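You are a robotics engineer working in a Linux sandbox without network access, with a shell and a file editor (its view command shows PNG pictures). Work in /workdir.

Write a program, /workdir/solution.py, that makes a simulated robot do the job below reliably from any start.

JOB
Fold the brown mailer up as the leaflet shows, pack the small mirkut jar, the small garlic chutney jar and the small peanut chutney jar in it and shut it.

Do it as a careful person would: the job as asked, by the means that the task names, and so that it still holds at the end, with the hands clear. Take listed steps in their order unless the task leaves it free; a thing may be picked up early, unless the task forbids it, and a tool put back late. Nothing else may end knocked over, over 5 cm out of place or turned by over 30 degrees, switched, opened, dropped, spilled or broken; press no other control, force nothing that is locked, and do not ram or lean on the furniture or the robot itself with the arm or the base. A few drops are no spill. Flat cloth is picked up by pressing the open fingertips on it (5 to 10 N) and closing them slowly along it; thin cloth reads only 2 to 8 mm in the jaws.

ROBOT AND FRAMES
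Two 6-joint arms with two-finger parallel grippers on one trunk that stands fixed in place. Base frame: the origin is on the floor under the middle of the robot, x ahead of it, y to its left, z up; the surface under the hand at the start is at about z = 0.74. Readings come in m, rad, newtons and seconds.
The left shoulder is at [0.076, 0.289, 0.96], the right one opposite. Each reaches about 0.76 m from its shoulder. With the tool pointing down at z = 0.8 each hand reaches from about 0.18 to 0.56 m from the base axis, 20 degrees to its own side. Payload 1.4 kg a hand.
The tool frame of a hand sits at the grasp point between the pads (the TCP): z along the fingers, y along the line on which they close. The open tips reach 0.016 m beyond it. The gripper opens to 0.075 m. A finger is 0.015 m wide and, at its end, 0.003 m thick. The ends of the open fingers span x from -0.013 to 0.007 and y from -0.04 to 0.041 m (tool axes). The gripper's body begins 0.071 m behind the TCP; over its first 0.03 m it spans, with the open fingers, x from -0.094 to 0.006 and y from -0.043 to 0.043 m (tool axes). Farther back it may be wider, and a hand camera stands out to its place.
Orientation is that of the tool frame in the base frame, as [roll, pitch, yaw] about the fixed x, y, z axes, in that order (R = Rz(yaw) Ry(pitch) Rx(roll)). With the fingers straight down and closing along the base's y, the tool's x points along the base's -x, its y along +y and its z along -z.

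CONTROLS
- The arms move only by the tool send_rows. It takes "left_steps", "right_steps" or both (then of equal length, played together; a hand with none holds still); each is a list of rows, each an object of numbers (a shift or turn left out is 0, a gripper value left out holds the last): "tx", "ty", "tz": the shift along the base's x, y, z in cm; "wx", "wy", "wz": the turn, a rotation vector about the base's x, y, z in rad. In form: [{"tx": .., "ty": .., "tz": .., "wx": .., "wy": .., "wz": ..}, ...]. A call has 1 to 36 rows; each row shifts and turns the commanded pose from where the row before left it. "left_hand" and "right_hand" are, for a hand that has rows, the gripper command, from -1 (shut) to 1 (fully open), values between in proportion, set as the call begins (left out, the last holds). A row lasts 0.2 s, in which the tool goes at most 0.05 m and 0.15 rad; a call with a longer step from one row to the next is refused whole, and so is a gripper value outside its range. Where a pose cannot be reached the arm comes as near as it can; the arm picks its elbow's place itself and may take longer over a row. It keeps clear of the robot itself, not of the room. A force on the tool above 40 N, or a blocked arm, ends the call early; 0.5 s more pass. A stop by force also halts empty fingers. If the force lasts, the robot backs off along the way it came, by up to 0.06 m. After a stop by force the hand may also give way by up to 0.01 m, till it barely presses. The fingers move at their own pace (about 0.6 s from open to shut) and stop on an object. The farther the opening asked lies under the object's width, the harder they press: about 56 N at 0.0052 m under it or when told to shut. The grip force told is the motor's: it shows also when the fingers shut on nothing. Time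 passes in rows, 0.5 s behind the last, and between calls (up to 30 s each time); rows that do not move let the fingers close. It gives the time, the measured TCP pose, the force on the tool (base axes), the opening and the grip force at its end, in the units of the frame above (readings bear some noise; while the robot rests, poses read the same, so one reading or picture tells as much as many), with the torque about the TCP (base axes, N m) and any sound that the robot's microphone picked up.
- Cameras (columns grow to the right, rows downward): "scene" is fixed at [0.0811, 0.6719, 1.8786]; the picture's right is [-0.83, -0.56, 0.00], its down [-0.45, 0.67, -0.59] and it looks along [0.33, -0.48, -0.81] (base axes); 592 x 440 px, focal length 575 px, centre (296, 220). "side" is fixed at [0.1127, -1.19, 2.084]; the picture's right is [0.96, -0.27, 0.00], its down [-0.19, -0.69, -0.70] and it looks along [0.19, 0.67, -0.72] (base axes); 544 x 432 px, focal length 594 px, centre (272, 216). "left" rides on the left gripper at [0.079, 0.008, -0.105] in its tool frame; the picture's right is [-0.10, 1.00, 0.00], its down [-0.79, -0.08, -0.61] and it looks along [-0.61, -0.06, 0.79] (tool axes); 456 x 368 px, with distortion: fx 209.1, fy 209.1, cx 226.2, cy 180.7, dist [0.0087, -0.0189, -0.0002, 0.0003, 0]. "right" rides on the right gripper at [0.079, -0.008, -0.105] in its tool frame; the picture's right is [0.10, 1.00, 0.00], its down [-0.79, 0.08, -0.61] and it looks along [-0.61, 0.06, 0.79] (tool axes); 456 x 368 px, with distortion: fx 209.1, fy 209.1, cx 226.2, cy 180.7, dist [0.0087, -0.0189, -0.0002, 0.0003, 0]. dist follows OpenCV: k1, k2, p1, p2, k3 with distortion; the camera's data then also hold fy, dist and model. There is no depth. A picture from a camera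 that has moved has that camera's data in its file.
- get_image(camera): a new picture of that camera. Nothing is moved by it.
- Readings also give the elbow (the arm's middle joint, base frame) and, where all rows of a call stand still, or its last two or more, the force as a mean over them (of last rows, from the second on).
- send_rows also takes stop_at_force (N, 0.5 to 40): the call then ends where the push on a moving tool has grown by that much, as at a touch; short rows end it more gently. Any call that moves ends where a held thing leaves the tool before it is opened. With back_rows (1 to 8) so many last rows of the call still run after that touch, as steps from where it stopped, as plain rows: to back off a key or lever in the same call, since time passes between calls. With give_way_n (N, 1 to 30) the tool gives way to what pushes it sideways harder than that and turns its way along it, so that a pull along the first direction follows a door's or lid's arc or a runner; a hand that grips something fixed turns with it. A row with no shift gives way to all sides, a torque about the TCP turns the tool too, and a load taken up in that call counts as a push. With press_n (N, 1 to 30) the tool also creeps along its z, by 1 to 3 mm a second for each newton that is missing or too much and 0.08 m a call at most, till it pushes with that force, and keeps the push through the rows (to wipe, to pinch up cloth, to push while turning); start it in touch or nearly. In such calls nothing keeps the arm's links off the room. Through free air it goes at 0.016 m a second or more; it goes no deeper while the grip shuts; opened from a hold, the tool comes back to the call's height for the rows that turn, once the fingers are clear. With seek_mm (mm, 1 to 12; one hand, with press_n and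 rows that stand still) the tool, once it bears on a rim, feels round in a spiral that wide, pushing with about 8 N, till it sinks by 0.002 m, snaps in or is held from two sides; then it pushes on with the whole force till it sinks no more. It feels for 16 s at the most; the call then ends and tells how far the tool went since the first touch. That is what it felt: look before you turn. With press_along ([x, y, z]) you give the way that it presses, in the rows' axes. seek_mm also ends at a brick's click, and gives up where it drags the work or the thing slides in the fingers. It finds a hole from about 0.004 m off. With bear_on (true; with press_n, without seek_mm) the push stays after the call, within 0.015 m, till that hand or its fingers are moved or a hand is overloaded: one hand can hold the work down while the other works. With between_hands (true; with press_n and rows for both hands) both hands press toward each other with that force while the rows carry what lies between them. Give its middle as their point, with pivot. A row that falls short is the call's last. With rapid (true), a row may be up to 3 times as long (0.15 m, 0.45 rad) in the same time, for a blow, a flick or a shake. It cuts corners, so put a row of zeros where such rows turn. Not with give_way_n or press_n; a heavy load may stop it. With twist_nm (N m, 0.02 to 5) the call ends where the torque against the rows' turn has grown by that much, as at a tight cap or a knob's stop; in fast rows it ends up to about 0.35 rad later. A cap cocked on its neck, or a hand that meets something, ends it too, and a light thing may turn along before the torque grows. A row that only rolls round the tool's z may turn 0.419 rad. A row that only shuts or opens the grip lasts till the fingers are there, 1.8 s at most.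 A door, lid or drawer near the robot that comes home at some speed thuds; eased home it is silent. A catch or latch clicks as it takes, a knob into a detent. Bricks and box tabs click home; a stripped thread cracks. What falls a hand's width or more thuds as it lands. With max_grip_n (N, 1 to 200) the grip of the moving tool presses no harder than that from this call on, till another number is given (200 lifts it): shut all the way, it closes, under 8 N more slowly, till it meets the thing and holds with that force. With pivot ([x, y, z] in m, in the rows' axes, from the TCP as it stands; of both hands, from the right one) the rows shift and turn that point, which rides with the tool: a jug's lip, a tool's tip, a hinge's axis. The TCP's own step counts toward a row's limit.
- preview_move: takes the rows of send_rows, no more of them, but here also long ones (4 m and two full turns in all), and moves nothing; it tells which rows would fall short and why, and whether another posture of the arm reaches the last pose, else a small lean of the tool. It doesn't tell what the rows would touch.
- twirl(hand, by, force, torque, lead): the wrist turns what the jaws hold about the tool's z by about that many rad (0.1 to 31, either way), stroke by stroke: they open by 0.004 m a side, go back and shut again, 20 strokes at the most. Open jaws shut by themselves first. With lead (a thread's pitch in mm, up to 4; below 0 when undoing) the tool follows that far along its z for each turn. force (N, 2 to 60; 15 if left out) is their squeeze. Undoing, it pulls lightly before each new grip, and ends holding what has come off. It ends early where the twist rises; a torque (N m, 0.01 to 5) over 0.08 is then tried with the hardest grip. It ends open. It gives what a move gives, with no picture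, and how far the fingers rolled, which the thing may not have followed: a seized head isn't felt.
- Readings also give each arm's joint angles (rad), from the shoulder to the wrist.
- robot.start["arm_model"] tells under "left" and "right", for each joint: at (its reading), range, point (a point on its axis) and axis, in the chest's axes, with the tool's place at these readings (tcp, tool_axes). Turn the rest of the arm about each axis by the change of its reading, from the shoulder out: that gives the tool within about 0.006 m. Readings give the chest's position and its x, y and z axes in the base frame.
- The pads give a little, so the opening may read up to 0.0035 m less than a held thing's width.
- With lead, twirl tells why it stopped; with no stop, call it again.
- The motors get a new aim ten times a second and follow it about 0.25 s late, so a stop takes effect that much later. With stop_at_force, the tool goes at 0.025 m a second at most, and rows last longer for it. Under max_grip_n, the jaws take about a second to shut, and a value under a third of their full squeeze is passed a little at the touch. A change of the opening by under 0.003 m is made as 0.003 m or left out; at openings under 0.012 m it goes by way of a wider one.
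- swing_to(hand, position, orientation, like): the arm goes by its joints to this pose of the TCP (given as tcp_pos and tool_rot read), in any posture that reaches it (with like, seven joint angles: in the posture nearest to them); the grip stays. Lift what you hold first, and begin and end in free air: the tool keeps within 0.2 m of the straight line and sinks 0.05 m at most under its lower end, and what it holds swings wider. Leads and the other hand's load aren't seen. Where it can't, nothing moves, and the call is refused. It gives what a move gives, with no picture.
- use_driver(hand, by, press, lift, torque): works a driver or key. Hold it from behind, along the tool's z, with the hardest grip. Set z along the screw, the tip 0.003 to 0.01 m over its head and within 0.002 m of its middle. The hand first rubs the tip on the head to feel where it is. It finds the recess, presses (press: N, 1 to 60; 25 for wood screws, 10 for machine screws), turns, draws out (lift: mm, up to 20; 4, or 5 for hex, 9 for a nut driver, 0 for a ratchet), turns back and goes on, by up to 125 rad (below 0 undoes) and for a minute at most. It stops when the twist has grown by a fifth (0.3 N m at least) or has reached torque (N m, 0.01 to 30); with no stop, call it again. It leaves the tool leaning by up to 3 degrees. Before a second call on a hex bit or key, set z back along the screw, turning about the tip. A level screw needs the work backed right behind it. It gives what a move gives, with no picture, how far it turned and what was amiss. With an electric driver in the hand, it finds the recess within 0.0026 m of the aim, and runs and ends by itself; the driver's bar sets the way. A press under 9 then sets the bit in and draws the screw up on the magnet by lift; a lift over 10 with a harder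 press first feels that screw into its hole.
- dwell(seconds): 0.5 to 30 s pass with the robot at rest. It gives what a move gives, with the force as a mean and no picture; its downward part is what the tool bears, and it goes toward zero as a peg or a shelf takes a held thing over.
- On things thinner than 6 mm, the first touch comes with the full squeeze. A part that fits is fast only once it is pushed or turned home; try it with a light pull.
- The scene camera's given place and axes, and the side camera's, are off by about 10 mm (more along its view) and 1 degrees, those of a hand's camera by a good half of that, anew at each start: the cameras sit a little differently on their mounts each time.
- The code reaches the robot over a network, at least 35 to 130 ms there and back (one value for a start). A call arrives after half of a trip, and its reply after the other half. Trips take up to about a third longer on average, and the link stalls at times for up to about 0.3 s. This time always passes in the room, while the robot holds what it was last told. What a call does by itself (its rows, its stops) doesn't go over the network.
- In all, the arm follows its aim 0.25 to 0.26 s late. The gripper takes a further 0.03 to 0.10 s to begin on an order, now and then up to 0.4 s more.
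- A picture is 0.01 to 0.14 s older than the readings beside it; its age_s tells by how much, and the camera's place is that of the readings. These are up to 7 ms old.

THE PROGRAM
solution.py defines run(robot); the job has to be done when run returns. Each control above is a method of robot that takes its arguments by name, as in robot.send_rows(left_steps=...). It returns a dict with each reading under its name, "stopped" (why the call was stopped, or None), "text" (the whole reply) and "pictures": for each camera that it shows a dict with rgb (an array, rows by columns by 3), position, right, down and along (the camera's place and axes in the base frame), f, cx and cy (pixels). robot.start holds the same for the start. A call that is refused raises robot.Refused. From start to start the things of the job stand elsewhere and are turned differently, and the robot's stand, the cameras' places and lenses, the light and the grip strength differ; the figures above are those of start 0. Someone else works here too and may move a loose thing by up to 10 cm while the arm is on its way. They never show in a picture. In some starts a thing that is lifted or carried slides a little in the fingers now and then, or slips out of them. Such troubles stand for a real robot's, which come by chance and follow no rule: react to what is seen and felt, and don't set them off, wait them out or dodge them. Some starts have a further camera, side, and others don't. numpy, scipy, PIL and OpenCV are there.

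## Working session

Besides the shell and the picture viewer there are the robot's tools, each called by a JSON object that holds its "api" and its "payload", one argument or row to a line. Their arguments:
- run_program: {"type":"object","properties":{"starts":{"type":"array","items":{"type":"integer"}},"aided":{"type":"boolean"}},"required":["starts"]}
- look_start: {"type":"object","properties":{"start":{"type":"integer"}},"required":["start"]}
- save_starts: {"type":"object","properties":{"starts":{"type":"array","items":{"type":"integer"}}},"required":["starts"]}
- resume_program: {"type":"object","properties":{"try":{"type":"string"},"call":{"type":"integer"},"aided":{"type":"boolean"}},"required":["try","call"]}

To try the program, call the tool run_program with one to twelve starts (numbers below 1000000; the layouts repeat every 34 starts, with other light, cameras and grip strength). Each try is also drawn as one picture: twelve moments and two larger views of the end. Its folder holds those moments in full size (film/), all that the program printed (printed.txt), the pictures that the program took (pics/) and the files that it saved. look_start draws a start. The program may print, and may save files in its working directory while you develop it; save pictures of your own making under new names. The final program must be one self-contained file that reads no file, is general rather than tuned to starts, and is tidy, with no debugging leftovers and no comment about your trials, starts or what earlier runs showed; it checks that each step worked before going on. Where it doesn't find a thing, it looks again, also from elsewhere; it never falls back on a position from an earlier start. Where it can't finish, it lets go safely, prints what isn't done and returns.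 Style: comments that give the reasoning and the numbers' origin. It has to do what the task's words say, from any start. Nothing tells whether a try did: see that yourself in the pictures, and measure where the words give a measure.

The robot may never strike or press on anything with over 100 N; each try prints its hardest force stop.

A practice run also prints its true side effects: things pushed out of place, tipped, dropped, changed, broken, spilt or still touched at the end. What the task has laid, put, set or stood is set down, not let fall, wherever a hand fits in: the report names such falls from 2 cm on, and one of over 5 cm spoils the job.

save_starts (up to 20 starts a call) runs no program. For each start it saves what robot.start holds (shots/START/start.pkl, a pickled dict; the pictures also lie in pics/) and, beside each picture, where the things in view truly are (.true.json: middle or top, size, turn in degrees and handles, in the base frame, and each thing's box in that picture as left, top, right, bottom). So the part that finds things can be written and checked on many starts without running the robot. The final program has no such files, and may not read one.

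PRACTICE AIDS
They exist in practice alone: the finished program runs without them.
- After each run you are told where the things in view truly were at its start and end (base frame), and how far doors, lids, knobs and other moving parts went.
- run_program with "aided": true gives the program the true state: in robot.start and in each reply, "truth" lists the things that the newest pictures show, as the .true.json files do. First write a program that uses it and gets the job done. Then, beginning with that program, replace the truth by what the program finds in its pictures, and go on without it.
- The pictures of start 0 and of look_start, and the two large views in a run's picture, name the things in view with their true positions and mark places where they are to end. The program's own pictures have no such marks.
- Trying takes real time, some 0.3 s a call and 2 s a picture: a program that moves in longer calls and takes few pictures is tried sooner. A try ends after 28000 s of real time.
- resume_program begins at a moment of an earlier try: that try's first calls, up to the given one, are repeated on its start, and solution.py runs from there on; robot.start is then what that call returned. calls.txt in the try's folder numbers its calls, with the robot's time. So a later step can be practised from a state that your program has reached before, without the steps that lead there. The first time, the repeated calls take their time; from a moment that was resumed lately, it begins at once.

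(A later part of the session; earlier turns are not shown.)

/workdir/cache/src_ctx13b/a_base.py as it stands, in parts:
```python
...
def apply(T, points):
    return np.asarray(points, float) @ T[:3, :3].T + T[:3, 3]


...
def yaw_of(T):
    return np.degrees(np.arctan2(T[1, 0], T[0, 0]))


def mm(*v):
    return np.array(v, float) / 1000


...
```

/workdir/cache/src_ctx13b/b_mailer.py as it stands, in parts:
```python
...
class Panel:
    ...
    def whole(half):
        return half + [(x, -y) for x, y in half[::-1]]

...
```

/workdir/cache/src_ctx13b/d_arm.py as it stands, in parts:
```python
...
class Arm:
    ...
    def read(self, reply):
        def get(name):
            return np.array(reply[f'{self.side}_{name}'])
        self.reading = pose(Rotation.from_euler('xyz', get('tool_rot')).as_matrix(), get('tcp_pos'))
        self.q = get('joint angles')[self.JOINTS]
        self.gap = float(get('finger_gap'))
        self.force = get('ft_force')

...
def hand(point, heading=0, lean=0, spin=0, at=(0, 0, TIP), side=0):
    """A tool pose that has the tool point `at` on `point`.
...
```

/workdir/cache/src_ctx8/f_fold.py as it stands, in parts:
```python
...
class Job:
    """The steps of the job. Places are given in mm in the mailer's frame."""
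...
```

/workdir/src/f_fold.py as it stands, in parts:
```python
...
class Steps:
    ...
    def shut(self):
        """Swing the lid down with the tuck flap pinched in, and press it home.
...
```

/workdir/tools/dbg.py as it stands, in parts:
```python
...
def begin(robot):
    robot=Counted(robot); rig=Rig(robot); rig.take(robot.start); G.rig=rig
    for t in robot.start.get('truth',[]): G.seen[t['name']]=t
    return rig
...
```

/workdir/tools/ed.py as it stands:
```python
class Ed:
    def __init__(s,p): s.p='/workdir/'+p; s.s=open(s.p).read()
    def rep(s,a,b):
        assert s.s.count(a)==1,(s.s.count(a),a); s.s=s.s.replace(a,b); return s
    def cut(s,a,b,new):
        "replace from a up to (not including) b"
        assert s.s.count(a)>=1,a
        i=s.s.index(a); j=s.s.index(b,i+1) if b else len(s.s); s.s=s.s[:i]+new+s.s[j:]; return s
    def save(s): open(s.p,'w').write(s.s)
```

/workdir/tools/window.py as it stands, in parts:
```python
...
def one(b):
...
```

```bash
cd /workdir && cat src/g_job.py
```

```text
# ---------------------------------------------------------------- the job

class Job(Steps):
    """The steps in their order, each checked and tried again if it fell short."""

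    def __init__(self, rig):
        super().__init__(rig)
        self.table = self.tray = self.tray_home = self.views = None
        self.window = EARLY

    def calibrate(self):
        for _ in range(3):
            result = calibrate(self.rig, find_blank(self.rig) if self.box is None else self.box)
            if result:
                self.box, views = result
                return views
            self.box = None
        raise Unfinished('the arms could not be calibrated on the flat mailer')

    def survey(self):
        """Pictures of the table's right part."""
        views = []
        for point, heading, lean in (((0.27, -0.27, 0.98), 0, 0), ((0.42, -0.42, 0.95), 50, 10), ((0.45, -0.12, 0.95), -60, 15)):
            self.rig.swing({self.rig.right: hand(point, heading, lean)}, hold=2)
            views.append(self.rig.look('right'))
        return views

    def overlook(self, point):
        """A picture by the right hand with this point of the table in the middle of its free view."""
        arm = self.rig.right
        # That middle lies 16 degrees from the fingers' direction; from 0.36 m the whole tray is in sight.
        poses = [hand(point, arm.bearing(point), lean, at=mm(-20, 0, 241)) for lean in (5, 15, 25, 35, 45)]
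        self.rig.swing({arm: max(poses, key=lambda T: min(arm.ease(T), 0.15))}, hold=2, gaps={arm: MAX_GAP})
        return self.rig.look(arm.side)

    def locate_tray(self, guesses):
        tray = fit_tray([self.overlook(blend(guesses[0], guesses[-1], 0.7)[:3, 3])], guesses)
        if tray is not None and apart(tray, guesses[-1]) > 0.04:
            tray = fit_tray([self.overlook(tray[:3, 3])], [tray])
        tray = fit_tray(self.survey(), guesses) if tray is None else tray
        if tray is None:
            raise Unfinished('the tray is not to be seen')
        self.tray = tray
        return tray

    def fit_outline(self, views, guesses):
        return fit_mailer(views, guesses, self.angles)

    def locate_outline(self, guesses):
        self.box = guesses[-1]
        self.box = self.fit_outline(self.look_from_home(), guesses)
        return self.box

    def slide(self, arms, handle, plan, place, fit, locate, within, clear=lambda T: True):
        """Slide the thing at `place` along plan(place) until it is `within` that way's end.

        fit(views, guesses) places it in pictures and locate(guesses) looks for it afresh;
        clear(T) tells whether a hand at T has room.
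        """
        rig, failed = self.rig, []

        def allowed(grip):
            return not any(grip is other for other in failed) and all(clear(T @ grip) for T in stations(way))
        for _ in range(6):
            way = plan(place)
            if apart(place, way[-1]) < within:
                return
            # If no grip lasts the whole way, go a part of it.
            while not (choice := handle.choose(arms, way, allowed)):
                if apart(way[0], way[-1]) < 0.02:
                    return
                way = way[:2] if len(way) > 2 else [place, blend(*way, 0.6)]
            arm, grip = choice
            guesses = [place]
            try:
                rig.swing({other: parked(other) for other in rig.arms.values()} | {arm: raised(place @ grip, 130)},
                          gaps={arm: handle.open_gap})
                rig.move({arm: raised(place @ grip, 60)}, speed=0.12)
                rig.settle(arm)
                seen = fit([rig.look(arm.side)], guesses)
                if seen is not None and not handle.gap:  # along a pinched wall, so near a view tells little
                    along = np.cross(Z, (place @ grip)[:3, 1])
                    seen[:3, 3] -= unit(along) * (unit(along) @ offset(seen, place)[:3])
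                if seen is not None and apart(seen, place) < 0.025:  # else it has been moved meanwhile
                    guesses = stations([seen, *way[1:]])
                    drag(rig, arm, handle, [T @ grip for T in guesses])
                rig.move({arm: raised(arm.aim, 70)})
            except Blocked:
                failed.append(grip)
                self.back_off()
            place = locate(guesses)

    def slide_tray(self, goal):
        def clear(T):  # of the folded mailer, by 25 mm
            corners = apply(inverse(self.box) @ T, HAND_CORNERS)
            return self.angles['back'] < 30 or (np.abs(corners) > mm(85, 125, 95)).any(1).all()
        self.slide([self.rig.right], RIM, lambda tray: [tray, goal], self.tray, fit_tray, self.locate_tray, 0.02, clear)

    def slide_blank(self):
        goal = self.table.work_place(EARLY, flat=True)
        self.slide(self.rig.arms.values(), SLOTS, lambda box: self.table.blank_way(box, goal, self.tray), self.box,
                   self.fit_outline, self.locate_outline, 0.016)

    def slide_box(self):
        """Take the mailer by its front wall and bring it back to the work place."""
        goal, front = self.table.work_place(self.window), fold(self.angles)['front']
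        wall = Handle([front @ pose(turn(Y, -90), mm(-98.5, y, 1.5)) @ hand((0, 0, 0), spin=spin, side=side)
                       for side in (0, 15, -15, 30, -30) for y in (-30, 30) for spin in (90, -90)], 0.036, 0, 0)
        self.slide(self.rig.arms.values(), wall, lambda box: [box, goal], self.box, self.fit_outline, self.locate_outline, 0.015)

    def make_room(self):
        """Slide the tray out of the way and the blank to where both hands reach it."""
        views, right = self.calibrate(), self.rig.right
        more = self.survey()
        self.tray = self.tray_home = find_tray(more)
        if self.tray is None:
            raise Unfinished('the tray with the jars is not to be seen')
        self.table = Table(views + more, self.box, self.tray)
        way = self.table.blank_way(self.box, self.table.work_place(EARLY, flat=True))
        self.slide_tray(self.table.tray_place(self.tray, way, right.pivots[0]))
        begin = self.box
        self.slide_blank()
        if apart(begin, self.box) > 0.04:  # the arms' errors differ from place to place
            self.calibrate()

    def back_off(self):
        """Take the push off the hands, let go and lift them."""
        rig = self.rig
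        for arm in rig.arms.values():
            arm.load = np.zeros(3)
            # Fingers that have come in from the side go out that way, and so does the hand under a flap.
            out = arm.tool @ pose(p=-0.07 * ramp(arm.tool[2, 2], -0.62, -0.45) * Z)
            for path, gap in (([arm.tool], arm.gap), ([], arm.gap + 0.02),
                              ([out, raised(out, np.clip(1000 * (TABLE + 0.17 - out[2, 3]), 0, 150))], arm.gap + 0.02)):
                try:
                    rig.move({arm: path}, speed=0.1, hold=1, gaps={arm: gap})
                except (Blocked, rig.robot.Refused):
                    pass

    def look_from_home(self):
        try:
            self.go_home()
        except Blocked:
            self.back_off()
            self.go_home()
        return [self.rig.look(side) for side in self.rig.arms]

    def locate(self):
        """Look at the mailer with both hands; again from a better place if it has moved far."""
        expected, self.expected = self.expected, {}
        for _ in range(3):
            before, self.views = self.box, self.look_from_home()
            outline = fit_mailer(self.views, [before], self.angles | expected)
            self.box, angles = fit_folds(self.views, [before, outline][:1 + (apart(before, outline) > 0.04)], self.angles, expected)
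            if apart(before, self.box) < 0.045:
                break
        self.angles = angles
        for side in self.rig.arms:  # a side wall that stands by itself is locked, with the ears in it
            if angles[side + ' outer'] > 78 and angles[side + ' rim'] + angles[side + ' inner'] > 155:
                angles |= {f'{side} {part}': 90 for part in ('outer', 'rim', 'inner', 'front ear', 'back ear')}

    def recentre(self):
        """Bring the mailer back if it has strayed from where the hands reach it."""
        place, (_, least, most) = np.r_[self.box[:2, 3], yaw_of(self.box)], self.window
        if ((place < least) | (place > most)).any():
            G.tag = 'recentre'
            self.slide_box() if self.angles['front'] > 30 else self.slide_blank()
            self.locate()

    def attempt(self, step, *args):
        """Do a step and look at what has come of it."""
        try:
            self.recentre()
            G.tag = step.__name__
            step(*args)
        except Blocked as reason:
            print('BLOCKED', reason)
            self.back_off()
        self.locate()

    def bend(self, panel, wanted, least, step, *args):
        """Do a step until a crease stays at the wanted angle; after two goes the least one will do."""
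        for angle in (wanted, wanted, least, least):
            if self.angles[panel] < angle:
                self.attempt(step, *args)
        if self.angles[panel] < least:
            raise Unfinished(f'the {panel} does not stay folded')

    def fold_ears(self, worker, holder):
        self.bend(worker.side + ' back ear', 72, 65, self.fold_back_ear, worker, holder)
        self.bend(worker.side + ' front ear', 72, 65, self.fold_front_ear, worker, holder)

    def fold_up(self):
        pairs = (self.rig.right, self.rig.left), (self.rig.left, self.rig.right)
        self.locate()
        self.bend('front', 35, 35, self.raise_front)
        self.bend('front', 84, 78, self.set_front)
        self.bend('back', 85, 79, self.raise_back)
        for pair in pairs:
            self.fold_ears(*pair)
        self.window = LATE
        for worker, holder in pairs:
            wall = worker.side + ' outer'
            for _ in range(5):
                self.bend(wall, 32, 32, self.lift_side, worker, holder)
                if worker is self.rig.right:  # the first side wall has to pass over ears that lean
                    self.attempt(self.square_up)
                self.attempt(self.fold_side, worker, holder)
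                if self.angles[wall] == 90:
                    break
            else:
                raise Unfinished(f'the {worker.side} side wall does not lock')

    def find_jar(self, name):
        """Middle of a jar's lid: from over the tray or, failing that, from all round."""
        top = search_jar([self.overlook(self.tray[:3, 3])], name)
        top = search_jar(self.survey(), name) if top is None else top
        if top is None:
            raise Unfinished(f'the {name} jar is not to be seen')
        on_tray = (np.abs(apply(inverse(self.tray), top)[:2]) < TRAY_RIM.max(0)[:2]).all()
        return top if on_tray else top - TRAY_FLOOR * Z

    def hand_room(self, T, jars):
        """How far a hand at T keeps from the open mailer, the jars with these lids and what else is on the table."""
        points = apply(T, HAND_HULL)
        local, height = apply(inverse(self.box), points), points[:, 2] - TABLE
        rooms = [(np.abs(local - mm(*middle)) - mm(*half)).max(1)  # the walls; the lid with its flaps
                 for middle, half in (((0, 0, 0), (60, 100, 70)), ((65, 0, 0), (35, 150, 245)))]
        rooms += [np.maximum(np.linalg.norm((points - top)[:, :2], axis=1) - JAR_RADIUS, points[:, 2] - top[2]) for top in jars]
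        rooms.append(np.maximum(sample(self.table.room, cells([points]))[0], height - 0.07))
        return np.nanmin(rooms)

    def examine_jar(self, name):
        """The five numbers of a jar's pose after a fall, and the lids of the jars that stand about."""
        rig, arm = self.rig, self.rig.right
        views = [self.overlook(self.tray[:3, 3])] + self.survey()
        middle = spot_jar(views, name, self.table.free)
        if middle is None:
            raise Unfinished(f'the {name} jar is not to be seen')
        others = [top for other in JARS if other != name and (top := search_jar(views, other)) is not None]
        views = []
        for heading in (-70, 0, 70):
            poses = [hand(middle, arm.bearing(middle) + heading * share, lean, at=mm(-5, 0, far))
                     for share in (1, 0.6) for far in (150, 240) for lean in (15, 30)]
            rig.swing({arm: max(poses, key=lambda T: min(arm.ease(T), self.hand_room(T, others), 0.02))}, hold=2)
            views.append(rig.look(arm.side))
        return fit_fallen_jar(views, name, middle), others

    def righting(self, jar, others):
        """The tool poses in which a fallen jar is taken and set down again, on a bare part of the table.

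        Leaning by more than 40 degrees either way, the hand would touch the table. A jar tips
        over at 47 degrees, so it stands up by itself from 25. If the wrist can't turn it
        that far, it is first laid with its lid toward the arm.
        """
        arm, (*middle, tilt, heading) = self.rig.right, jar
        bare = np.minimum(distances(self.table.free), distances(~paint([apply(self.tray, TRAY_RIM), *faces(self.box, {})[:1]])))
        spots = [spot for spot in (mm(x, y, 1000 * TABLE) for y in range(-100, -450, -50) for x in (400, 360, 440))
                 if sample(bare, cells([[spot]])) > 0.045]

        def good(T):
            return self.hand_room(T, others) > 0.006 and arm.ease(T) > 0.04 and arm.ease(raised(T, 100)) > 0
        heading = arm.bearing(middle) if tilt > 150 else heading
        grips = [(lean, T) for lean in (40, 28, 15, 0, -15, -30) for spin in (0, 180)
                 if good(T := hand(middle, heading, lean, spin, mm(0, 0, 8)))]
        for least, most, turns in ((0, 25, (80, -80, 0, 40, -40)), (90, 110, (0, 30, -30, 60, -60, 80, -80))):
            for lean, grip in grips:
                rest = max(least, tilt - lean - 40)
                for spot, swing in product(spots, turns) if rest <= most and lean - tilt + rest < 45 else ():
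                    height = JAR_RADIUS * cs(rest)[1] + JAR_HEIGHT / 2 * abs(cs(rest)[0])
                    # Upright, the fingers point to where the lid was.
                    end = jar_pose(*spot + height * Z, rest, arm.bearing(spot) + swing + 180 * (least == 0))
                    if good(T := end @ inverse(jar_pose(*middle, tilt, heading)) @ grip):
                        return grip, T
        return None

    def stand_up(self, name):
        """Stand a jar up again if it has fallen over."""
        rig, arm = self.rig, self.rig.right
        for _ in range(4):
            jar, others = self.examine_jar(name)
            self.note_fallen(name, jar)
            if jar[3] == 0 or not (plan := self.righting(jar, others)):
                return
            grip, end = plan
            try:
                rig.swing({arm: raised(grip, 100)}, gaps={arm: MAX_GAP})
                rig.move({arm: raised(grip, 45)}, speed=0.1)
                rig.settle(arm)
                rig.move({arm: grip}, speed=0.06, hold=1)
                rig.grip({arm: 0}, max_grip_n=35, hold=6)
                with rig.carrying(arm):
                    rig.move({arm: raised(grip, 90)}, speed=0.1)
                    rig.swing({arm: raised(end, 90)}, speed=0.15)
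                    rig.move({arm: raised(end, 15)}, speed=0.1)
                    rig.settle(arm)
                    rig.move({arm: raised(end, -2)}, speed=0.04, hold=2)
                self.note('stood', arm)
                rig.grip({arm: MAX_GAP})
                rig.move({arm: raised(end, 100)}, speed=0.1)
            except Blocked as reason:
                print('BLOCKED', reason)
                self.back_off()

    def note_fallen(self, name, jar):
        pass

    def packed(self, name, y):
        top = fit_jar(self.views, name, apply(self.box, mm(2, y, 47)))
        return top is not None and (np.abs(apply(inverse(self.box), top)[:2]) < (0.04, 0.07)).all()

    def pack(self):
        fell = False  # a jar that falls may also knock the others over
        for name, y in zip(JARS, (48, 0, -48)):
            for _ in range(4):
                if fell:
                    self.attempt(self.stand_up, name)
                self.attempt(self.pack_jar, name, y)
                if self.packed(name, y):
                    break
                fell = True
            else:
                raise Unfinished(f'the {name} jar is not in the mailer')

    def close_up(self):
        pairs = (self.rig.right, self.rig.left), (self.rig.left, self.rig.right)
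        self.bend('tuck', 62, 55, self.fold_tuck)
        for worker, holder in pairs:
            self.bend(worker.side + ' wing', 88, 84, self.fold_wing, worker, holder)
        self.bend('lid', 83, 83, self.shut)

    def put_tray_back(self):
        if self.tray is not None and apart(self.locate_tray([self.tray]), self.tray_home) > 0.025:
            self.slide_tray(self.tray_home)
            if apart(self.tray, self.tray_home) > 0.045:
                raise Unfinished('it could not be slid')

    def do_in_turn(self, stages):
        """Do the stages until one fails; then let go and tell what is left undone."""
        for number, stage in enumerate(stages.values()):
            try:
                stage()
            except (Unfinished, self.rig.robot.Refused) as reason:
                print(f'Not done: {", ".join(list(stages)[number:])} ({reason}).')
                self.back_off()
                return

    def do(self):
        self.do_in_turn({'making room': self.make_room, 'folding the mailer': self.fold_up,
                         'packing the jars': self.pack, 'shutting the lid': self.close_up})
        self.do_in_turn({'putting the tray back': self.put_tray_back})
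        self.do_in_turn({'taking the hands clear': lambda: park(self.rig)})


def run(robot):
    Job(Rig(robot)).do()
```

```bash
cd /workdir && python3 tools/lg.py 083_start45 '^LOC \[1080' '^LOC \[1225' | cut -c1-200 | head -70; sed -n '/def fold_tuck/,$p' src/f_fold.py
```

```text
##### 083_start45

LOC [1080] fold_wing: (428,129,5) lT85>90 lI95>90 lW98 T60
== shut call 1106
[1095] ready: (440,124,0) y4 L=2 rW~97 lW=98 T=66 l tip[49 12 199] lag[-3 0 0] E[0 -0 -1 ] g57.0 r tip[-65 5 32] lag[1 -2 -2] E[-2 -2 1] g0.0
[1096] tuck 100: (440,124,0) y4 L=7 rW~97 lW=98 T=101 l tip[39 12 173] lag[-3 -0 -4 ] E[0 -1 -3] g57.0
[1097] tuck 113: (440,124,0) y4 L=4 rW=97 lW=98 T=110 l tip[36 10 165] lag[3 2 -4] E[2 -1 -5] g57.0
[1099] pinched: (441,124,0) y3 L=11 rW=97 lW=98 T=115 l tip[24 9 160] lag[3 3 -0] E[1 -0 -4] g35.8
[1100] lid 14: (441,124,0) y3 L=12 rW=97 lW=98 T=115 l tip[21 9 159] lag[-0 3 -2] E[1 0 -4] g33.9 r tip[-65 5 32] lag[1 -2 -1] E[-1 -2 1] g0.0
[1101] lid 21: (441,124,0) y3 L=14 rW=97 lW=98 T=115 l tip[19 10 158] lag[-8 2 -6] E[-0 -0 -6] g33.9 r tip[-64 3 31] lag[-0 -1 -0] E[-2 -2 2] g0.0
[1102] lid 28: (441,124,0) y3 L=19 rW=97 lW=98 T=115 l tip[11 9 153] lag[-10 3 -10] E[-1 -0 -8] g33.3 r tip[-64 3 30] lag[0 -0 1] E[-2 -3 2] g0.0
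[1104] lid 37: (441,124,0) y3 L=46 rW=97 lW=98 T=104 l tip[-17 11 129] lag[8 1 3 ] E[1 1 -5] g33.3 r tip[-64 3 30] lag[0 -0 1] E[-3 -3 3] g0.0
[1105] lid 46: (441,124,0) y3 L=57 rW=97 lW=98 T=99 l tip[-28 11 114] lag[10 1 5] E[2 2 -3] g33.3 r tip[-64 3 30] lag[0 -0 1] E[-3 -4 3] g0.0
 STOP stopped in row 2 (left hand): the held thing left the tool
[1108] lid 55: (449,126,0) y1 L=72 rW=97 lW=98 T=83 l tip[-34 17 99 ] lag[2 10 -8] E[2 2 -4 ] g21.1 r tip[-65 3 31] lag[0 -0 3] E[-2 -2 2] g0.0
[1110] lid 64: (450,126,0) y1 L=73 rW=97 lW=98 T=81 l tip[-37 19 98] lag[2 -7 6] E[0 -1 -0] g20.2 r tip[-65 2 29] lag[1 1 2] E[-0 -0 1] g0.0
[1112] in: (451,126,0) y1 L=76 rW=97 lW=98 T=73 l tip[-45 16 84] lag[-18 4 -13] E[-2 0 -1] g58.2
[1115] pressed: (451,126,0) y1 L=86 rW=97 lW=98 T=52 l tip[-53 15 71] lag[-33 16 -27] E[-1 -0 -8] g58.2
[1121] released: (451,126,0) y1 L=51 rW=97 lW=98 T=58
LOC [1125] shut: (439,131,2) lT85>90 lI95>90 L51 T58
== shut2 call 1155
 mailer [458. 167.5] 5 err [3.6 34.9 -0. ]
 mailer [454. 134.] 5 err [-0.4 1.4 0.1]
 mailer [470. 174.] 7 err [2.6 40.2 0. ]
[1157] down: (510,132,0) y12 L=82 rW=97 lW=98 T=78 l tip[-85 -19 48] lag[0 -2 -4] E[2 0 -1] g36.2
[1160] held: (510,132,0) y12 L=67 rW=97 lW=98 T=80 l tip[-81 -18 46] lag[-3 -2 -3 ] E[1 0 -1] g0.0
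 mailer [501.2 141.6] 14 err [1.9 3.5 0.5]
 mailer [524.2 145.1] 10 err [4.9 4.8 0. ]
 mailer [521.2 141.6] 10 err [1.9 1.3 0.6]
 mailer [540.7 144.6] 7 err [5.4 4.1 -0.4]
 mailer [537.2 142.6] 7 err [1.9 2.1 -0.4]
 mailer [555.2 145.1] 4 err [5.9 4.5 0.2]
 mailer [551.2 141.6] 3 err [1.9 1. -0.7]
 mailer [572.2 143.1] 0 err [6.9 4.3 -0.1]
 mailer [567.7 142.6] 0 err [2.4 3.8 0.3]
LOC [1225] recentre: (565,139,-0) ERR[0.4 3.8 1.3] lT85>90 lI95>90 T73
    def fold_tuck(self):
        """Bend the tuck flap so that it stays at about 75 degrees.

        A push on the straight flap would bend the lid instead, so the right hand twists it to 80 degrees and the left
        pushes it on to 133. No more than that: it is the flap's spring against the front wall that keeps the lid
        shut.
        """
        rig, left, right = self.rig, self.rig.left, self.rig.right
        self.expected = {'tuck': 75, 'lid': 2}

        def gripped(angle, lid=6, back=0):
            R = turn(Z, 35) @ np.column_stack([-X, Z, Y])
            panel = self.box @ fold({'back': 90, 'lid': lid, 'tuck': angle})['tuck']
            return panel @ pose(R, mm(265, -50, 1.5) - R @ mm(0, 0, 16 + back))

        def peg(angle, lid=3, clear=0):
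            return self.on_tuck(lid, angle, 62, 42, -32, clear, 38)
        aside = self.at((20, 130, 215), 0, 8, -90, -40)
        begin = np.clip(self.angles['tuck'], 0, 60), self.angles['lid']
        rig.swing({right: gripped(*begin, 60), left: aside}, gaps={right: 0.045, left: 0.062})
        rig.settle(right, left)
        rig.move({right: gripped(*begin)}, speed=0.08)
        rig.grip({right: 0}, max_grip_n=45, hold=5)
        self.note('tuck gripped', right)
        rig.move({right: [self.push(right, gripped(a, lid), (0, 0, -3))
                          for a, lid in ((5, 3), (30, 6), (55, 6), (80, 6)) if a > begin[0]]}, speed=0.08)
        self.note('twisted', right)
        rig.move({left: peg(80, 6, 25)}, speed=0.12)
        rig.move({left: self.push(left, peg(80, 6), (0, 0, -4))}, speed=0.05)
        self.note('taken', left, right)
        rig.grip({right: 0.025}, hold=1)
        rig.move({right: [self.shifted(gripped(73), 0, -45, 0), self.shifted(gripped(62), 0, -80, 10)]}, speed=0.1)
        self.note('handed over', left)
        left.load = -5 * Z
        for angle in (90, 105, 120, 133):
            rig.follow({left: peg(angle)}, 10, speed=0.08)
            self.note(f'peg {angle}', left)
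        rig.settle(left, most=10, within=0.003)
        rig.dwell(3)
        self.note('pushed', left)
        left.load = np.zeros(3)
        rig.move({left: [peg(110), peg(85, 0), peg(70, 0, 15), aside]}, speed=0.08)
        rig.move({right: self.at((-40, -170, 200), 50, 40), left: self.shifted(aside, -60, 30, 10)})
        self.note('tuck')

    def shut(self):
        """Swing the lid down with the tuck flap pinched in, and press it home.

        To pass inside the front wall the flap has to be bent by 107 degrees or more, so the left hand holds the ridge
        between lid and flap in a V. The right fingers stand before the front wall, so that the mailer doesn't slide.
        """
        rig, left, right = self.rig, self.rig.left, self.rig.right
        begin, bent = self.angles['back'] + self.angles['lid'] - 90, self.angles['tuck']
        self.expected = {'lid': 90, 'tuck': 88}

        def front(x, z=30, y=0):
            return self.at((x, y, z), 65, 62, 82, at=(6, 0, 16))

        def vee(lid, gap, tuck=113, clear=0, out=40):
            return self.on_tuck(lid, tuck, gap, 12, -42, clear, out)

        def top(angle, lean, force=0, clear=0, side=-42):
            panel, pad = self.box @ fold({'back': 90, 'lid': angle})['lid'], mm(0, 29, 16)
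            T = hand(apply(panel, mm(205, 12, -clear)), yaw_of(self.box), lean, -90, pad, side)
            return left.pushing(T, -force * Z, pad)
        away = self.at((-105, -140, 130), 60, 45, 50)
        rig.swing({right: away, left: self.at((-20, 200, 170), -30, 50)}, gaps={right: 0, left: 0.058})
        rig.move({right: front(-80, 70, -100)})
        rig.move({right: [front(-75, 40, -40), front(-70)], left: [self.at((20, 170, 215), -10, 15, -70, -35), vee(begin, 58, bent, 25)]})
        rig.settle(right, left)
        rig.move({right: front(-59), left: vee(begin, 58, bent)}, speed=0.06)
        self.note('ready', left, right)
        for tuck in (100, 113):
            rig.follow({left: vee(begin + 3, 58, tuck)}, 7, speed=0.06)
            self.note(f'tuck {tuck}', left)
        rig.move({left: vee(begin + 5, 41)}, gaps={left: 0.02}, max_grip_n=6, speed=0.025, hold=3)
        self.note('pinched', left)
        for lid in (14, 21, 28, 37, 46, 55, 64):
            if lid > begin + 5:
                # The opening tells how deep the ridge sits between the fingers.
                gap = 1000 * left.gap
                rig.follow({left: vee(lid, gap, out=np.clip((gap - 3) / 1.02, 15, 42)), right: front(-59)}, 9, speed=0.06)
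                self.note(f'lid {lid}', left, right)
        left.load, right.load = np.zeros(3), np.zeros(3)
        rig.move({left: top(72, 20, 3), right: front(-75, 40, -100)}, gaps={left: 0.058}, speed=0.08)
        self.note('in', left)
        rig.move({left: [top(82, 10, 5, side=-30), top(90, 5, 9, side=-25)]}, speed=0.06, hold=10)
        self.note('pressed', left)
        rig.move({left: [top(90, 5, side=-25), top(90, 5, 0, 80, -25)]}, speed=0.08, hold=5)
        rig.move({right: [front(-85, 70, -110), away]})
        self.note('released')

    def note(self, tag, *arms):
        pass
```

```bash
cd /workdir && cat > tools/shutlog.py <<'E'
import sys,glob,re
for a in sys.argv[1:]:
  for d in sorted(glob.glob(f'/workdir/runs/{a}*')):
    L=[l.rstrip() for l in open(d+'/printed.txt') if l.strip()]; o=[]
    for i,l in enumerate(L):
        m=re.match(r'\[\d+\] (ready|tuck 1\d+|pinched|lid \d+|in|pressed|released): \((\d+),(\d+),\d+\).* L[=~](-?\d+).* T[=~](-?\d+)',l)
        if m:
            g=re.search(r'l tip.* g([\d.]+)',L[i+1]) if i+1<len(L) else None
            if m[1]=='ready': o.append(f'\n x{m[2]}')
            o.append(f"{m[4]}/{m[5]}"+(f'g{float(g[1]):.0f}' if g and m[1].startswith(('pin','lid')) else ''))
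            if m[1]=='released': o.append(f'x{m[2]}')
    print(d.split('start')[-1],' '.join(o).strip())
E
python3 tools/shutlog.py 083 082 076 075 073; sed -n '/    def follow/,/    def swing/p' src/d_arm.py | head -70; sed -n '/def on_tuck/,/^$/p' src/f_fold.py
```

```text
40 x433 2/78 6/101 5/109 13/115g37 13/115g37 15/115g37 25/115g32 40/114g28 52/112g28 62/110g28 71/110g28 67/105 91/88 91/88 x431
42 x425 3/74 5/104 5/110 13/115g38 13/115g38 15/115g38 18/115g38 43/115g35 58/110g35 66/108g35 74/111g29 73/102 91/88 91/88 x427
43 x424 3/64 9/100 5/111 13/115g39 13/115g39 15/115g39 20/115g38 46/113g36 55/111g36 64/110g36 72/108g36 71/103 91/88 91/88 x427
45 x440 2/66 7/101 4/110 11/115g36 12/115g34 14/115g34 19/115g33 46/104g33 57/99g33 72/83g21 73/81g20 76/73 86/52 51/58 x451
50 x426 2/69 5/96 4/108 12/115g33 12/115g33 14/115g33 26/115g30 39/115g27 55/113g26 63/110g26 73/105g22 70/104 91/88 91/88 x430
52 x434 3/68 6/98 5/108 8/133g27 8/133g27 11/131g27 17/129g27 34/120g27 51/112g27 62/111g27 71/118g24 68/105 91/88 91/88 x434
61 5/102 3/110 12/115g35 12/115g35 14/115g35 16/115g35 44/114g31 53/112g31 63/111g31 72/111g31 66/105 91/88 91/88 x426
62 x424 2/77 6/103 5/110 11/115g38 12/115g38 13/115g38 18/115g38 45/115g32 56/114g32 64/113g32 72/110g31 66/105 91/88 91/88 x414
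36 x425 2/72 6/103 5/108 12/115g36 12/115g36 14/115g36 26/115g31 40/115g28 52/114g28 62/113g27 70/112g27 67/105 91/88 91/88 x425
38 x421 2/78 5/103 5/110 12/115g37 13/115g35 15/115g35 18/115g34 45/115g29 52/115g29 60/115g28 69/115g28 65/105 91/88 91/88 x415
39 x427 2/80 5/102 5/108 12/115g38 14/115g35 16/115g35 19/115g34 44/115g28 52/115g28 61/114g28 69/112g28 67/105 91/88 91/88 x426
41 x425 2/74 5/100 4/108 11/115g36 12/115g34 14/115g34 26/115g30 40/115g27 52/112g27 61/111g27 69/109g27 67/105 91/88 91/88 x425
57 x428 2/69 6/102 4/109 11/115g39 12/115g37 14/115g37 18/115g36 44/113g33 55/110g33 63/110g33 72/115g30 64/106 91/88 91/88 x416
63 x436 2/76 5/103 5/110 12/115g36 12/115g36 14/115g36 17/115g35 45/115g32 53/115g31 63/114g31 71/119g29 64/106 91/88 91/88 x436
47 x420 2/79 6/103 5/111 8/138g26 7/138g26 8/136g26 14/134g26 30/129g26 48/124g26 58/123g26 70/122g26 68/104 91/88 91/88 x416
48 
51 x417 2/70 7/101 5/108 13/115g34 13/115g34 15/115g34 24/115g30 44/113g26 52/111g26 60/109g26 69/108g26 70/104 91/88 91/88 x419
55 x429 2/70 6/97 5/104 12/115g38 12/115g36 14/115g36 22/115g32 38/114g30 53/108g30 64/106g24 72/103g20 73/102 91/88 91/88 x430
57 
63 
35 x422 3/65 8/100 5/110 12/115g42 12/115g42 14/115g42 16/115g42 42/115g39 53/115g38 65/114g38 74/112g38 72/103 91/88 91/88 x421
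44 x426 2/72 5/97 4/105 11/115g36 15/115g32 16/115g32 19/115g31 41/114g28 55/108g28 63/115g23 69/111g22 69/104 91/88 91/88 x426
47 
51 
35 
37 x418 4/80 6/101 6/109 14/115g37 15/115g35 16/115g35 18/115g35 42/115g32 54/115g31 62/115g28 69/115g27 83/96 92/88 88/91 x419
44 
47 
    def follow(self, paths, most, speed=0.1, gaps=None, **options):
        """As move, but after each pose the arms take up the load that held them back,
        up to `most` newtons, so that they keep to their paths under it."""
        paths = {arm: [path] if isinstance(path, np.ndarray) else list(path) for arm, path in paths.items()}
        for k in range(max(map(len, paths.values()))):
            self.move({arm: path[k:k + 1] for arm, path in paths.items()}, speed, gaps=gaps, **options)
            for arm in paths:
                arm.take_up(most)

    def settle(self, *arms, most=5, within=0.0015):
        """Bring the fingertips to where they are meant to be, with `most` newtons at most."""
        for _ in range(3):
            if max(np.linalg.norm(arm.lag) for arm in arms) < within:
                break
            for arm in arms:
                arm.take_up(most)
            self.move({arm: [] for arm in arms}, hold=1)

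    @contextmanager
    def carrying(self, arm):
        """Meanwhile a thing that leaves the fingers ends the motion."""
        self.laden = True
        try:
            yield
        finally:
            self.laden, arm.load = False, np.zeros(3)

    def dwell(self, seconds):
        self.take(self.robot.dwell(seconds=seconds))


    def on_tuck(self, lid, tuck, gap, y, side, clear=0, out=34):
        """The left hand astride the lid's ridge, its near fingertip on the tuck."""
        panel = self.box @ fold({'back': 90, 'lid': lid, 'tuck': tuck})['tuck']
        return hand(apply(panel, mm(234 + out, y, -clear)), yaw_of(self.box), max(0, lid - 40), -90, mm(0, -gap / 2, 16), side)
```

```bash
cd /workdir && sed -n 1,135p src/d_arm.py
```

```text
# ---------------------------------------------------------------- arms

# The corners of a hand, in its tool frame: tips, gripper body, camera and wrist.
HAND_CORNERS = np.array([mm(x, s * y, z) for s in (1, -1) for x, y, z in (
    (0, 41, 16), (6, 62, -64), (-94, 62, -64), (6, 45, -101), (-94, 45, -101), (98, 20, -97), (98, 20, -124),
    (-10, 34, -255), (-78, 34, -255))])
HAND_HULL = np.vstack([np.linspace(a, b, 5) for a, b in combinations(HAND_CORNERS, 2)])


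def over_deck(T):
    """How far a hand at T stays from the robot's deck, which fills x < 0.15 and z < 0.845."""
    return (apply(T, HAND_CORNERS)[:, ::2] - [0.15, 0.845]).max(1).min()


def off_deck(T, margin):
    """T, tipped forward about its fingertips until it keeps `margin` from the deck; by 20 degrees at most."""
    for degrees in range(21):
        tipped = about(apply(T, TIP * Z), turn(Y, degrees)) @ T
        if over_deck(tipped) >= margin:
            break
    return tipped


class Arm:
    """One arm's kinematics, with the errors of its readings.

    The readings come from the motors. The true tool pose follows from them by an offset
    in each joint and a small shift of the arm's foot; both are fitted to pictures.
    """
    JOINTS = [0, 1, 3, 4, 5, 6]  # the third of the seven readings is a fixed link
    STIFFNESS = np.array([75, 75, 80, 10, 10.5, 5])  # N m per radian that a joint trails its command

    def __init__(self, side, start):
        model, chest = start['arm_model'][side], np.array(start['chest position'])
        self.side = side
        self.rest = np.array(model['at'])[self.JOINTS]
        self.limits = np.array(model['range'])[self.JOINTS]
        self.limits[2, 0] = 0.35  # the elbow is straight at 0.24 rad: stay on this side of that
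        self.pivots = np.array(model['point'])[self.JOINTS] + chest
        self.axes = unit(np.array(model['axis'])[self.JOINTS])
        self.rest_tool = pose(Rotation.from_matrix(np.array(model['tool_axes']).T).as_matrix(),
                              model['tcp'] + chest)
        self.errors = np.zeros(12)
        self.sightings = []
        self.read(start)
        self.mount = inverse(self.reading) @ given_pose(start['pictures'][side])
        self.resync()
        self.lost = False

    def read(self, reply):
        def get(name):
            return np.array(reply[f'{self.side}_{name}'])
        self.reading = pose(Rotation.from_euler('xyz', get('tool_rot')).as_matrix(), get('tcp_pos'))
        self.q = get('joint angles')[self.JOINTS]
        self.gap = float(get('finger_gap'))
        self.force = get('ft_force')

    def resync(self):
        """Take the arm's place as its command, as the robot does after a stop."""
        self.command, self.command_q = self.reading, self.q
        self.lost = True  # the robot's own command may be a centimetre from this
        self.load = np.zeros(3)  # the force at the fingertips that the commands make up for
        self.lead = np.zeros(6)  # how far the joints' commands run ahead for it

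    def take_up(self, most):
        """Make up for the present effort in the commands to come, up to `most` newtons."""
        effort = self.effort
        self.load = effort * min(1, most / (np.linalg.norm(effort) + 1e-9))

    def chain(self, q):
        """Tool pose, and each joint's pivot and axis, at these joint angles."""
        T, pivots, axes = np.eye(4), [], []
        for pivot, axis, angle in zip(self.pivots, self.axes, q - self.rest):
            pivots.append(T[:3, :3] @ pivot + T[:3, 3])
            axes.append(T[:3, :3] @ axis)
            T = T @ about(pivot, exp(axis * angle))
        return T @ self.rest_tool, np.array(pivots), np.array(axes)

    def solve(self, T, q, limits):
        """Joint angles near q for the tool pose T, and by how much they miss it (m)."""
        best, damping = None, 2e-5
        for _ in range(40):
            now, pivots, axes = self.chain(q)
            miss = offset(T, now) * [1, 1, 1, 0.2, 0.2, 0.2]  # a radian counts as 0.2 m
            if best is None or np.linalg.norm(miss) < np.linalg.norm(best[1]):
                best = (q, miss, np.vstack([np.cross(axes, now[:3, 3] - pivots).T, 0.2 * axes.T]))
                damping = max(2e-5, damping / 3)
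            else:
                damping *= 8
            q, miss, J = best
            if np.linalg.norm(miss) < 2e-5 or damping > 1:
                break
            # A joint that would run on into its limit takes no part in the step.
            pull = J.T @ miss
            J = J * ~((q <= limits[:, 0]) & (pull < 0) | (q >= limits[:, 1]) & (pull > 0))
            step = J.T @ np.linalg.solve(J @ J.T + damping * np.eye(6), miss)
            q = np.clip(q + step * min(1, 0.4 / (np.abs(step).max() + 1e-9)), *limits.T)
        return best[0], np.linalg.norm(best[1])

    def foot(self, errors):
        return pose(p=errors[6:9]) @ about(self.pivots[0], exp(errors[9:]))

    def true(self, reading, q, errors=None):
        errors = self.errors if errors is None else errors
        return self.foot(errors) @ self.chain(q + errors[:6])[0] @ inverse(self.chain(q)[0]) @ reading

    @property
    def tool(self):
        """Where the tool truly is."""
        return self.true(self.reading, self.q)

    @property
    def aim(self):
        """Where the tool is meant to be."""
        q = self.command_q - self.lead
        return self.true(self.chain(q)[0] @ inverse(self.chain(self.command_q)[0]) @ self.command, q)

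    def levers(self, q, at=(0, 0, TIP)):
        """Each joint's torque for a newton along each axis at the tool point `at`."""
        T, pivots, axes = self.chain(q + self.errors[:6])
        return np.cross(axes, apply(T, at) - pivots)

    def force_for(self, shift):
        """The force at the fingertips that moves them by this much in the soft joints."""
        levers = self.levers(self.q)
        # At full stretch the arm is rigid one way; 2000 N/m bounds the answer there.
        return np.linalg.solve(levers.T @ (levers / self.STIFFNESS[:, None]) + np.eye(3) / 2000, shift)

    @property
    def lag(self):
        """From the fingertips to where they are meant to be."""
        return apply(self.aim, TIP * Z) - apply(self.tool, TIP * Z)

    @property
    def effort(self):
```

```bash
cd /workdir && cat src/b_mailer.py | sed -n 1,100p; grep -n "EARLY\|LATE" src/*.py | head; cat tools/window.py
```

```text
# ---------------------------------------------------------------- the mailer
# The mailer's frame has its origin under the middle of the bottom panel, x toward the
# lid, y to the left. All figures are the die-cut's dimensions in mm, as it lies flat.

CARD = 0.003  # thickness


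class Panel:
    def __init__(self, parent, crease, outward, outline):
        self.parent = parent
        self.crease = mm(*crease, 1.5)       # creases run in the card's middle plane
        self.outward = np.asarray(outward, float)
        self.axis = np.cross(outward, Z)     # a positive angle folds the panel up
        self.outline = np.array([mm(x, y, 1.5) for x, y in outline])


def cut_panels():
    def whole(half):
        return half + [(x, -y) for x, y in half[::-1]]

    panels = {
        'bottom': Panel(None, (0, 0), X, whole([(-56.5, 98.2), (56.5, 98.2)])),
        'front': Panel('bottom', (-56.5, 0), -X,
                       whole([(-113, 4), (-116, 8), (-123.5, 11.5), (-123.5, 95), (-56.5, 95)])),
        'back': Panel('bottom', (56.5, 0), X, whole([(56.5, 95), (123.5, 95)])),
        'lid': Panel('back', (123.5, 0), X, whole([(123.5, 87.7), (234, 87.7)])),
        'tuck': Panel('lid', (234, 0), X, whole([(234, 83), (276, 83), (285, 80), (292.5, 73.5), (296, 63)])),
    }
    ear = [(60.5, 95), (60.5, 144), (64, 147.5), (106, 147.5), (119.8, 123), (121.7, 95)]
    wing = [(127, 87.7), (131, 104), (140, 119), (155, 133), (174, 145.5), (208, 145.5), (228, 87.7)]
    for side, s in (('left', 1), ('right', -1)):
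        for name, parent, crease, outline in (
                ('front ear', 'front', 95, [(-x, y) for x, y in ear]),
                ('back ear', 'back', 95, ear),
                ('outer', 'bottom', 98.2, [(-58, 98.2), (-58, 165.5), (58, 165.5), (58, 98.2)]),
                ('rim', side + ' outer', 165.3, [(-54, 165.3), (-54, 172), (54, 172), (54, 165.3)]),
                ('inner', side + ' rim', 172, [(-54, 172), (-51, 237), (51, 237), (54, 172)]),
                ('wing', 'lid', 87.7, wing)):
            panels[f'{side} {name}'] = Panel(parent, (0, s * crease), s * Y, [(x, s * y) for x, y in outline])
    return panels


PANELS = cut_panels()


def fold(angles):
    """For each panel, the motion from its flat place to its folded one."""
    # The angle of the bottom is its tilt: a half-folded mailer may lie on its back wall.
    frames = {'bottom': about(PANELS['back'].crease, turn(Y, angles.get('bottom', 0)))}
    for name, panel in PANELS.items():
        if panel.parent:
            frames[name] = frames[panel.parent] @ about(panel.crease, turn(panel.axis, angles.get(name, 0)))
    return frames


def faces(box, angles):
    """The mailer's panels as polygons in the room."""
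    frames = fold(angles)
    return [apply(box @ frames[name], panel.outline) for name, panel in PANELS.items()]


def panel_map():
    """The flat blank at one cell a mm, from -300 mm on: the number of the panel there, or -1."""
    canvas = np.full((600, 600), -1, 'i')
    for number, panel in enumerate(PANELS.values()):
        cv2.fillPoly(canvas, [np.round(16000 * panel.outline[:, :2] + 4800).astype('i')], number, shift=4)
    return canvas


PANEL_MAP = panel_map()


def panel_at(points):
    i, j = np.clip(1000 * np.moveaxis(points[..., :2], -1, 0) + 300.5, 0, 599).astype('i')
    return PANEL_MAP[j, i]


class Borders:
    """Points along the borders of the flat blank's panels, each standing for `lengths` of border."""

    def __init__(self, step=0.005):
        rows = []
        for number, panel in enumerate(PANELS.values()):
            sense = np.sign(cv2.contourArea(panel.outline[:, :2].astype('f'), True))
            for a, b in zip(panel.outline, np.roll(panel.outline, -1, 0)):
                n = max(1, int(np.linalg.norm(b - a) / step))
                normal = sense * unit(np.cross(b - a, Z))
                for t in (np.arange(n) + 0.5) / n:
                    point = a + t * (b - a)
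                    near, far = panel_at(point + np.outer((0.0015, 0.006), normal))
                    if near < number:  # a crease belongs to the panel that it carries
                        # Slits narrower than 6 mm show no clean table colour.
                        rows.append((point, normal, (b - a) / n, number, near >= 0, max(near, far) < 0))
        self.points, self.normals, self.pieces, self.owners, self.creases, self.open = map(np.array, zip(*rows))


BORDERS = Borders()
EDGE_POINTS, EDGE_NORMALS = BORDERS.points[BORDERS.open], BORDERS.normals[BORDERS.open]


src/e_setup.py:132:EARLY = (0.39, 0.12, 4), (0.335, 0.07, -2), (0.432, 0.145, 13)
src/e_setup.py:133:LATE = (0.42, 0.12, 3), (0.403, 0.085, -4), (0.438, 0.148, 10)
src/e_setup.py:161:        while window is EARLY and x > 0.345 and clearance(self.room, [on_table(x, y, yaw)], EDGE_POINTS) < 0.008:
src/g_job.py:9:        self.window = EARLY
src/g_job.py:100:        goal = self.table.work_place(EARLY, flat=True)
src/g_job.py:119:        way = self.table.blank_way(self.box, self.table.work_place(EARLY, flat=True))
src/g_job.py:201:        self.window = LATE
"per-step reach windows (worst miss mm / deck mm)"
exec(open('/workdir/tools/dry.py').read())
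import sys,io,contextlib,multiprocessing as mp
G.check=False; G.dry=1
_p=Rig.play
def play(self,plans,gaps,options):
    for a,pl in plans.items():
        for c,q in pl[::-5]: G.dk=min(G.dk,deck(cloud(a,c,.03,q)))
    return _p(self,plans,gaps,options)
Rig.play=play
_c2=Arm.command_for
def cf(self,T,q):
    o=_c2(self,T,q)
    if sys._getframe(1).f_code.co_name=='move': G.mm=max(G.mm,o[2])
    return o
Arm.command_for=cf
STEPS=[('front',lambda j,l,r:j.raise_front(),{}),('setF',lambda j,l,r:j.set_front(),dict(front=55)),('back',lambda j,l,r:j.raise_back(),dict(back=20)),('rbe',lambda j,l,r:j.fold_back_ear(r,l),{}),('rfe',lambda j,l,r:j.fold_front_ear(r,l),dict(front=75)),
('lbe',lambda j,l,r:j.fold_back_ear(l,r),{}),('lfe',lambda j,l,r:j.fold_front_ear(l,r),dict(front=82)),('nudge',lambda j,l,r:j.nudge_back(),{}),('rside',lambda j,l,r:j.fold_side(r,l),{}),('lside',lambda j,l,r:j.fold_side(l,r),{}),
('jar',lambda j,l,r:j.pack_jar('a',48),{}),('tuck',lambda j,l,r:j.fold_tuck(),{}),('rw',lambda j,l,r:j.fold_wing(r,l),{}),('lw',lambda j,l,r:j.fold_wing(l,r),{}),('shut',lambda j,l,r:j.shut(),dict(lid=3,tuck=72))]
def one(b):
    o=''
    for tag,f,A in STEPS:
        with contextlib.redirect_stdout(io.StringIO()):
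            G.mm=0; G.dk=1; job=dry(*b); job.angles=dict.fromkeys(PANELS,0)|A; job.find_jar=lambda n:np.array([.45,-.27,.788]); rig_=job.rig; rig_.look=lambda c:None; rig_.robot.held=.003; globals()['fit_jar']=lambda v,n,t:t
            try: job.go_home(); f(job,job.rig.left,job.rig.right)
            except Unfinished: G.mm=.099
        o+=((f'm{G.mm*1e3:.0f}' if G.mm>.002 else '')+(f'd{G.dk*1e3:.0f}' if G.dk<.005 else '') or '.').rjust(8)
    return f'{b[0]:.3f} {b[1]:.2f} {b[2]:3.0f}'+o
B=eval(sys.argv[1])
print(' '*14+''.join(t[0].rjust(8) for t in STEPS))
with mp.Pool(2) as p: print('\n'.join(p.map(one,B)))
```

```bash
cd /workdir
python3 - <<'E'
exec(open('/workdir/tools/ed.py').read())
Ed('src/f_fold.py').rep("""        return hand(apply(panel, mm(234 + out, y, -clear)), yaw_of(self.box), max(0, lid - 40), -90, mm(0, -gap / 2, 16), side)
""","""        # The hand turns with the lid, or the near finger would ride up the tuck and let it open.
        lean = np.interp(lid, (24, 37, 46, 55, 64), (0, 17, 28, 33, 28))
        return hand(apply(panel, mm(234 + out, y, -clear)), yaw_of(self.box), lean, -90, mm(0, -gap / 2, 16), side)
""").save()
E
cat tools/mk.sh; cat > tools/winshut.py <<'E'
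src=open('/workdir/tools/window.py').read()
a=src.index("STEPS=["); b=src.index("def one(b)")
exec(src[:a]+"STEPS=[('shut',lambda j,l,r:j.shut(),dict(back=90,front=90,lid=3,tuck=72)),('again',lambda j,l,r:j.shut(),dict(back=90,front=90,lid=51,tuck=58))]\n"+src[b:])
E
tools/mk.sh <<'E'
def run(robot): whole(Job(begin(robot)))
E
python3 tools/winshut.py "[(x,y,a) for x in (.39,.42,.44,.46,.48) for y,a in ((.085,-4),(.12,3),(.148,10),(.16,-4))]"
```

```text
#!/bin/bash
cd /workdir; cat src/*.py tools/dbg.py - > solution.py; python3 -m py_compile solution.pyTraceback (most recent call last):
  File "/workdir/tools/winshut.py", line 3, in <module>
    exec(src[:a]+"STEPS=[('shut',lambda j,l,r:j.shut(),dict(back=90,front=90,lid=3,tuck=72)),('again',lambda j,l,r:j.shut(),dict(back=90,front=90,lid=51,tuck=58))]\n"+src[b:])
    ~~~~^^^^^^^^^^^^^^^^^^^^^^^^^^^^^^^^^^^^^^^^^^^^^^^^^^^^^^^^^^^^^^^^^^^^^^^^^^^^^^^^^^^^^^^^^^^^^^^^^^^^^^^^^^^^^^^^^^^^^^^^^^^^^^^^^^^^^^^^^^^^^^^^^^^^^^^^^^^^^^^^^^^^^^^
  File "<string>", line 11, in <module>
AttributeError: type object 'Arm' has no attribute 'command_for'
```

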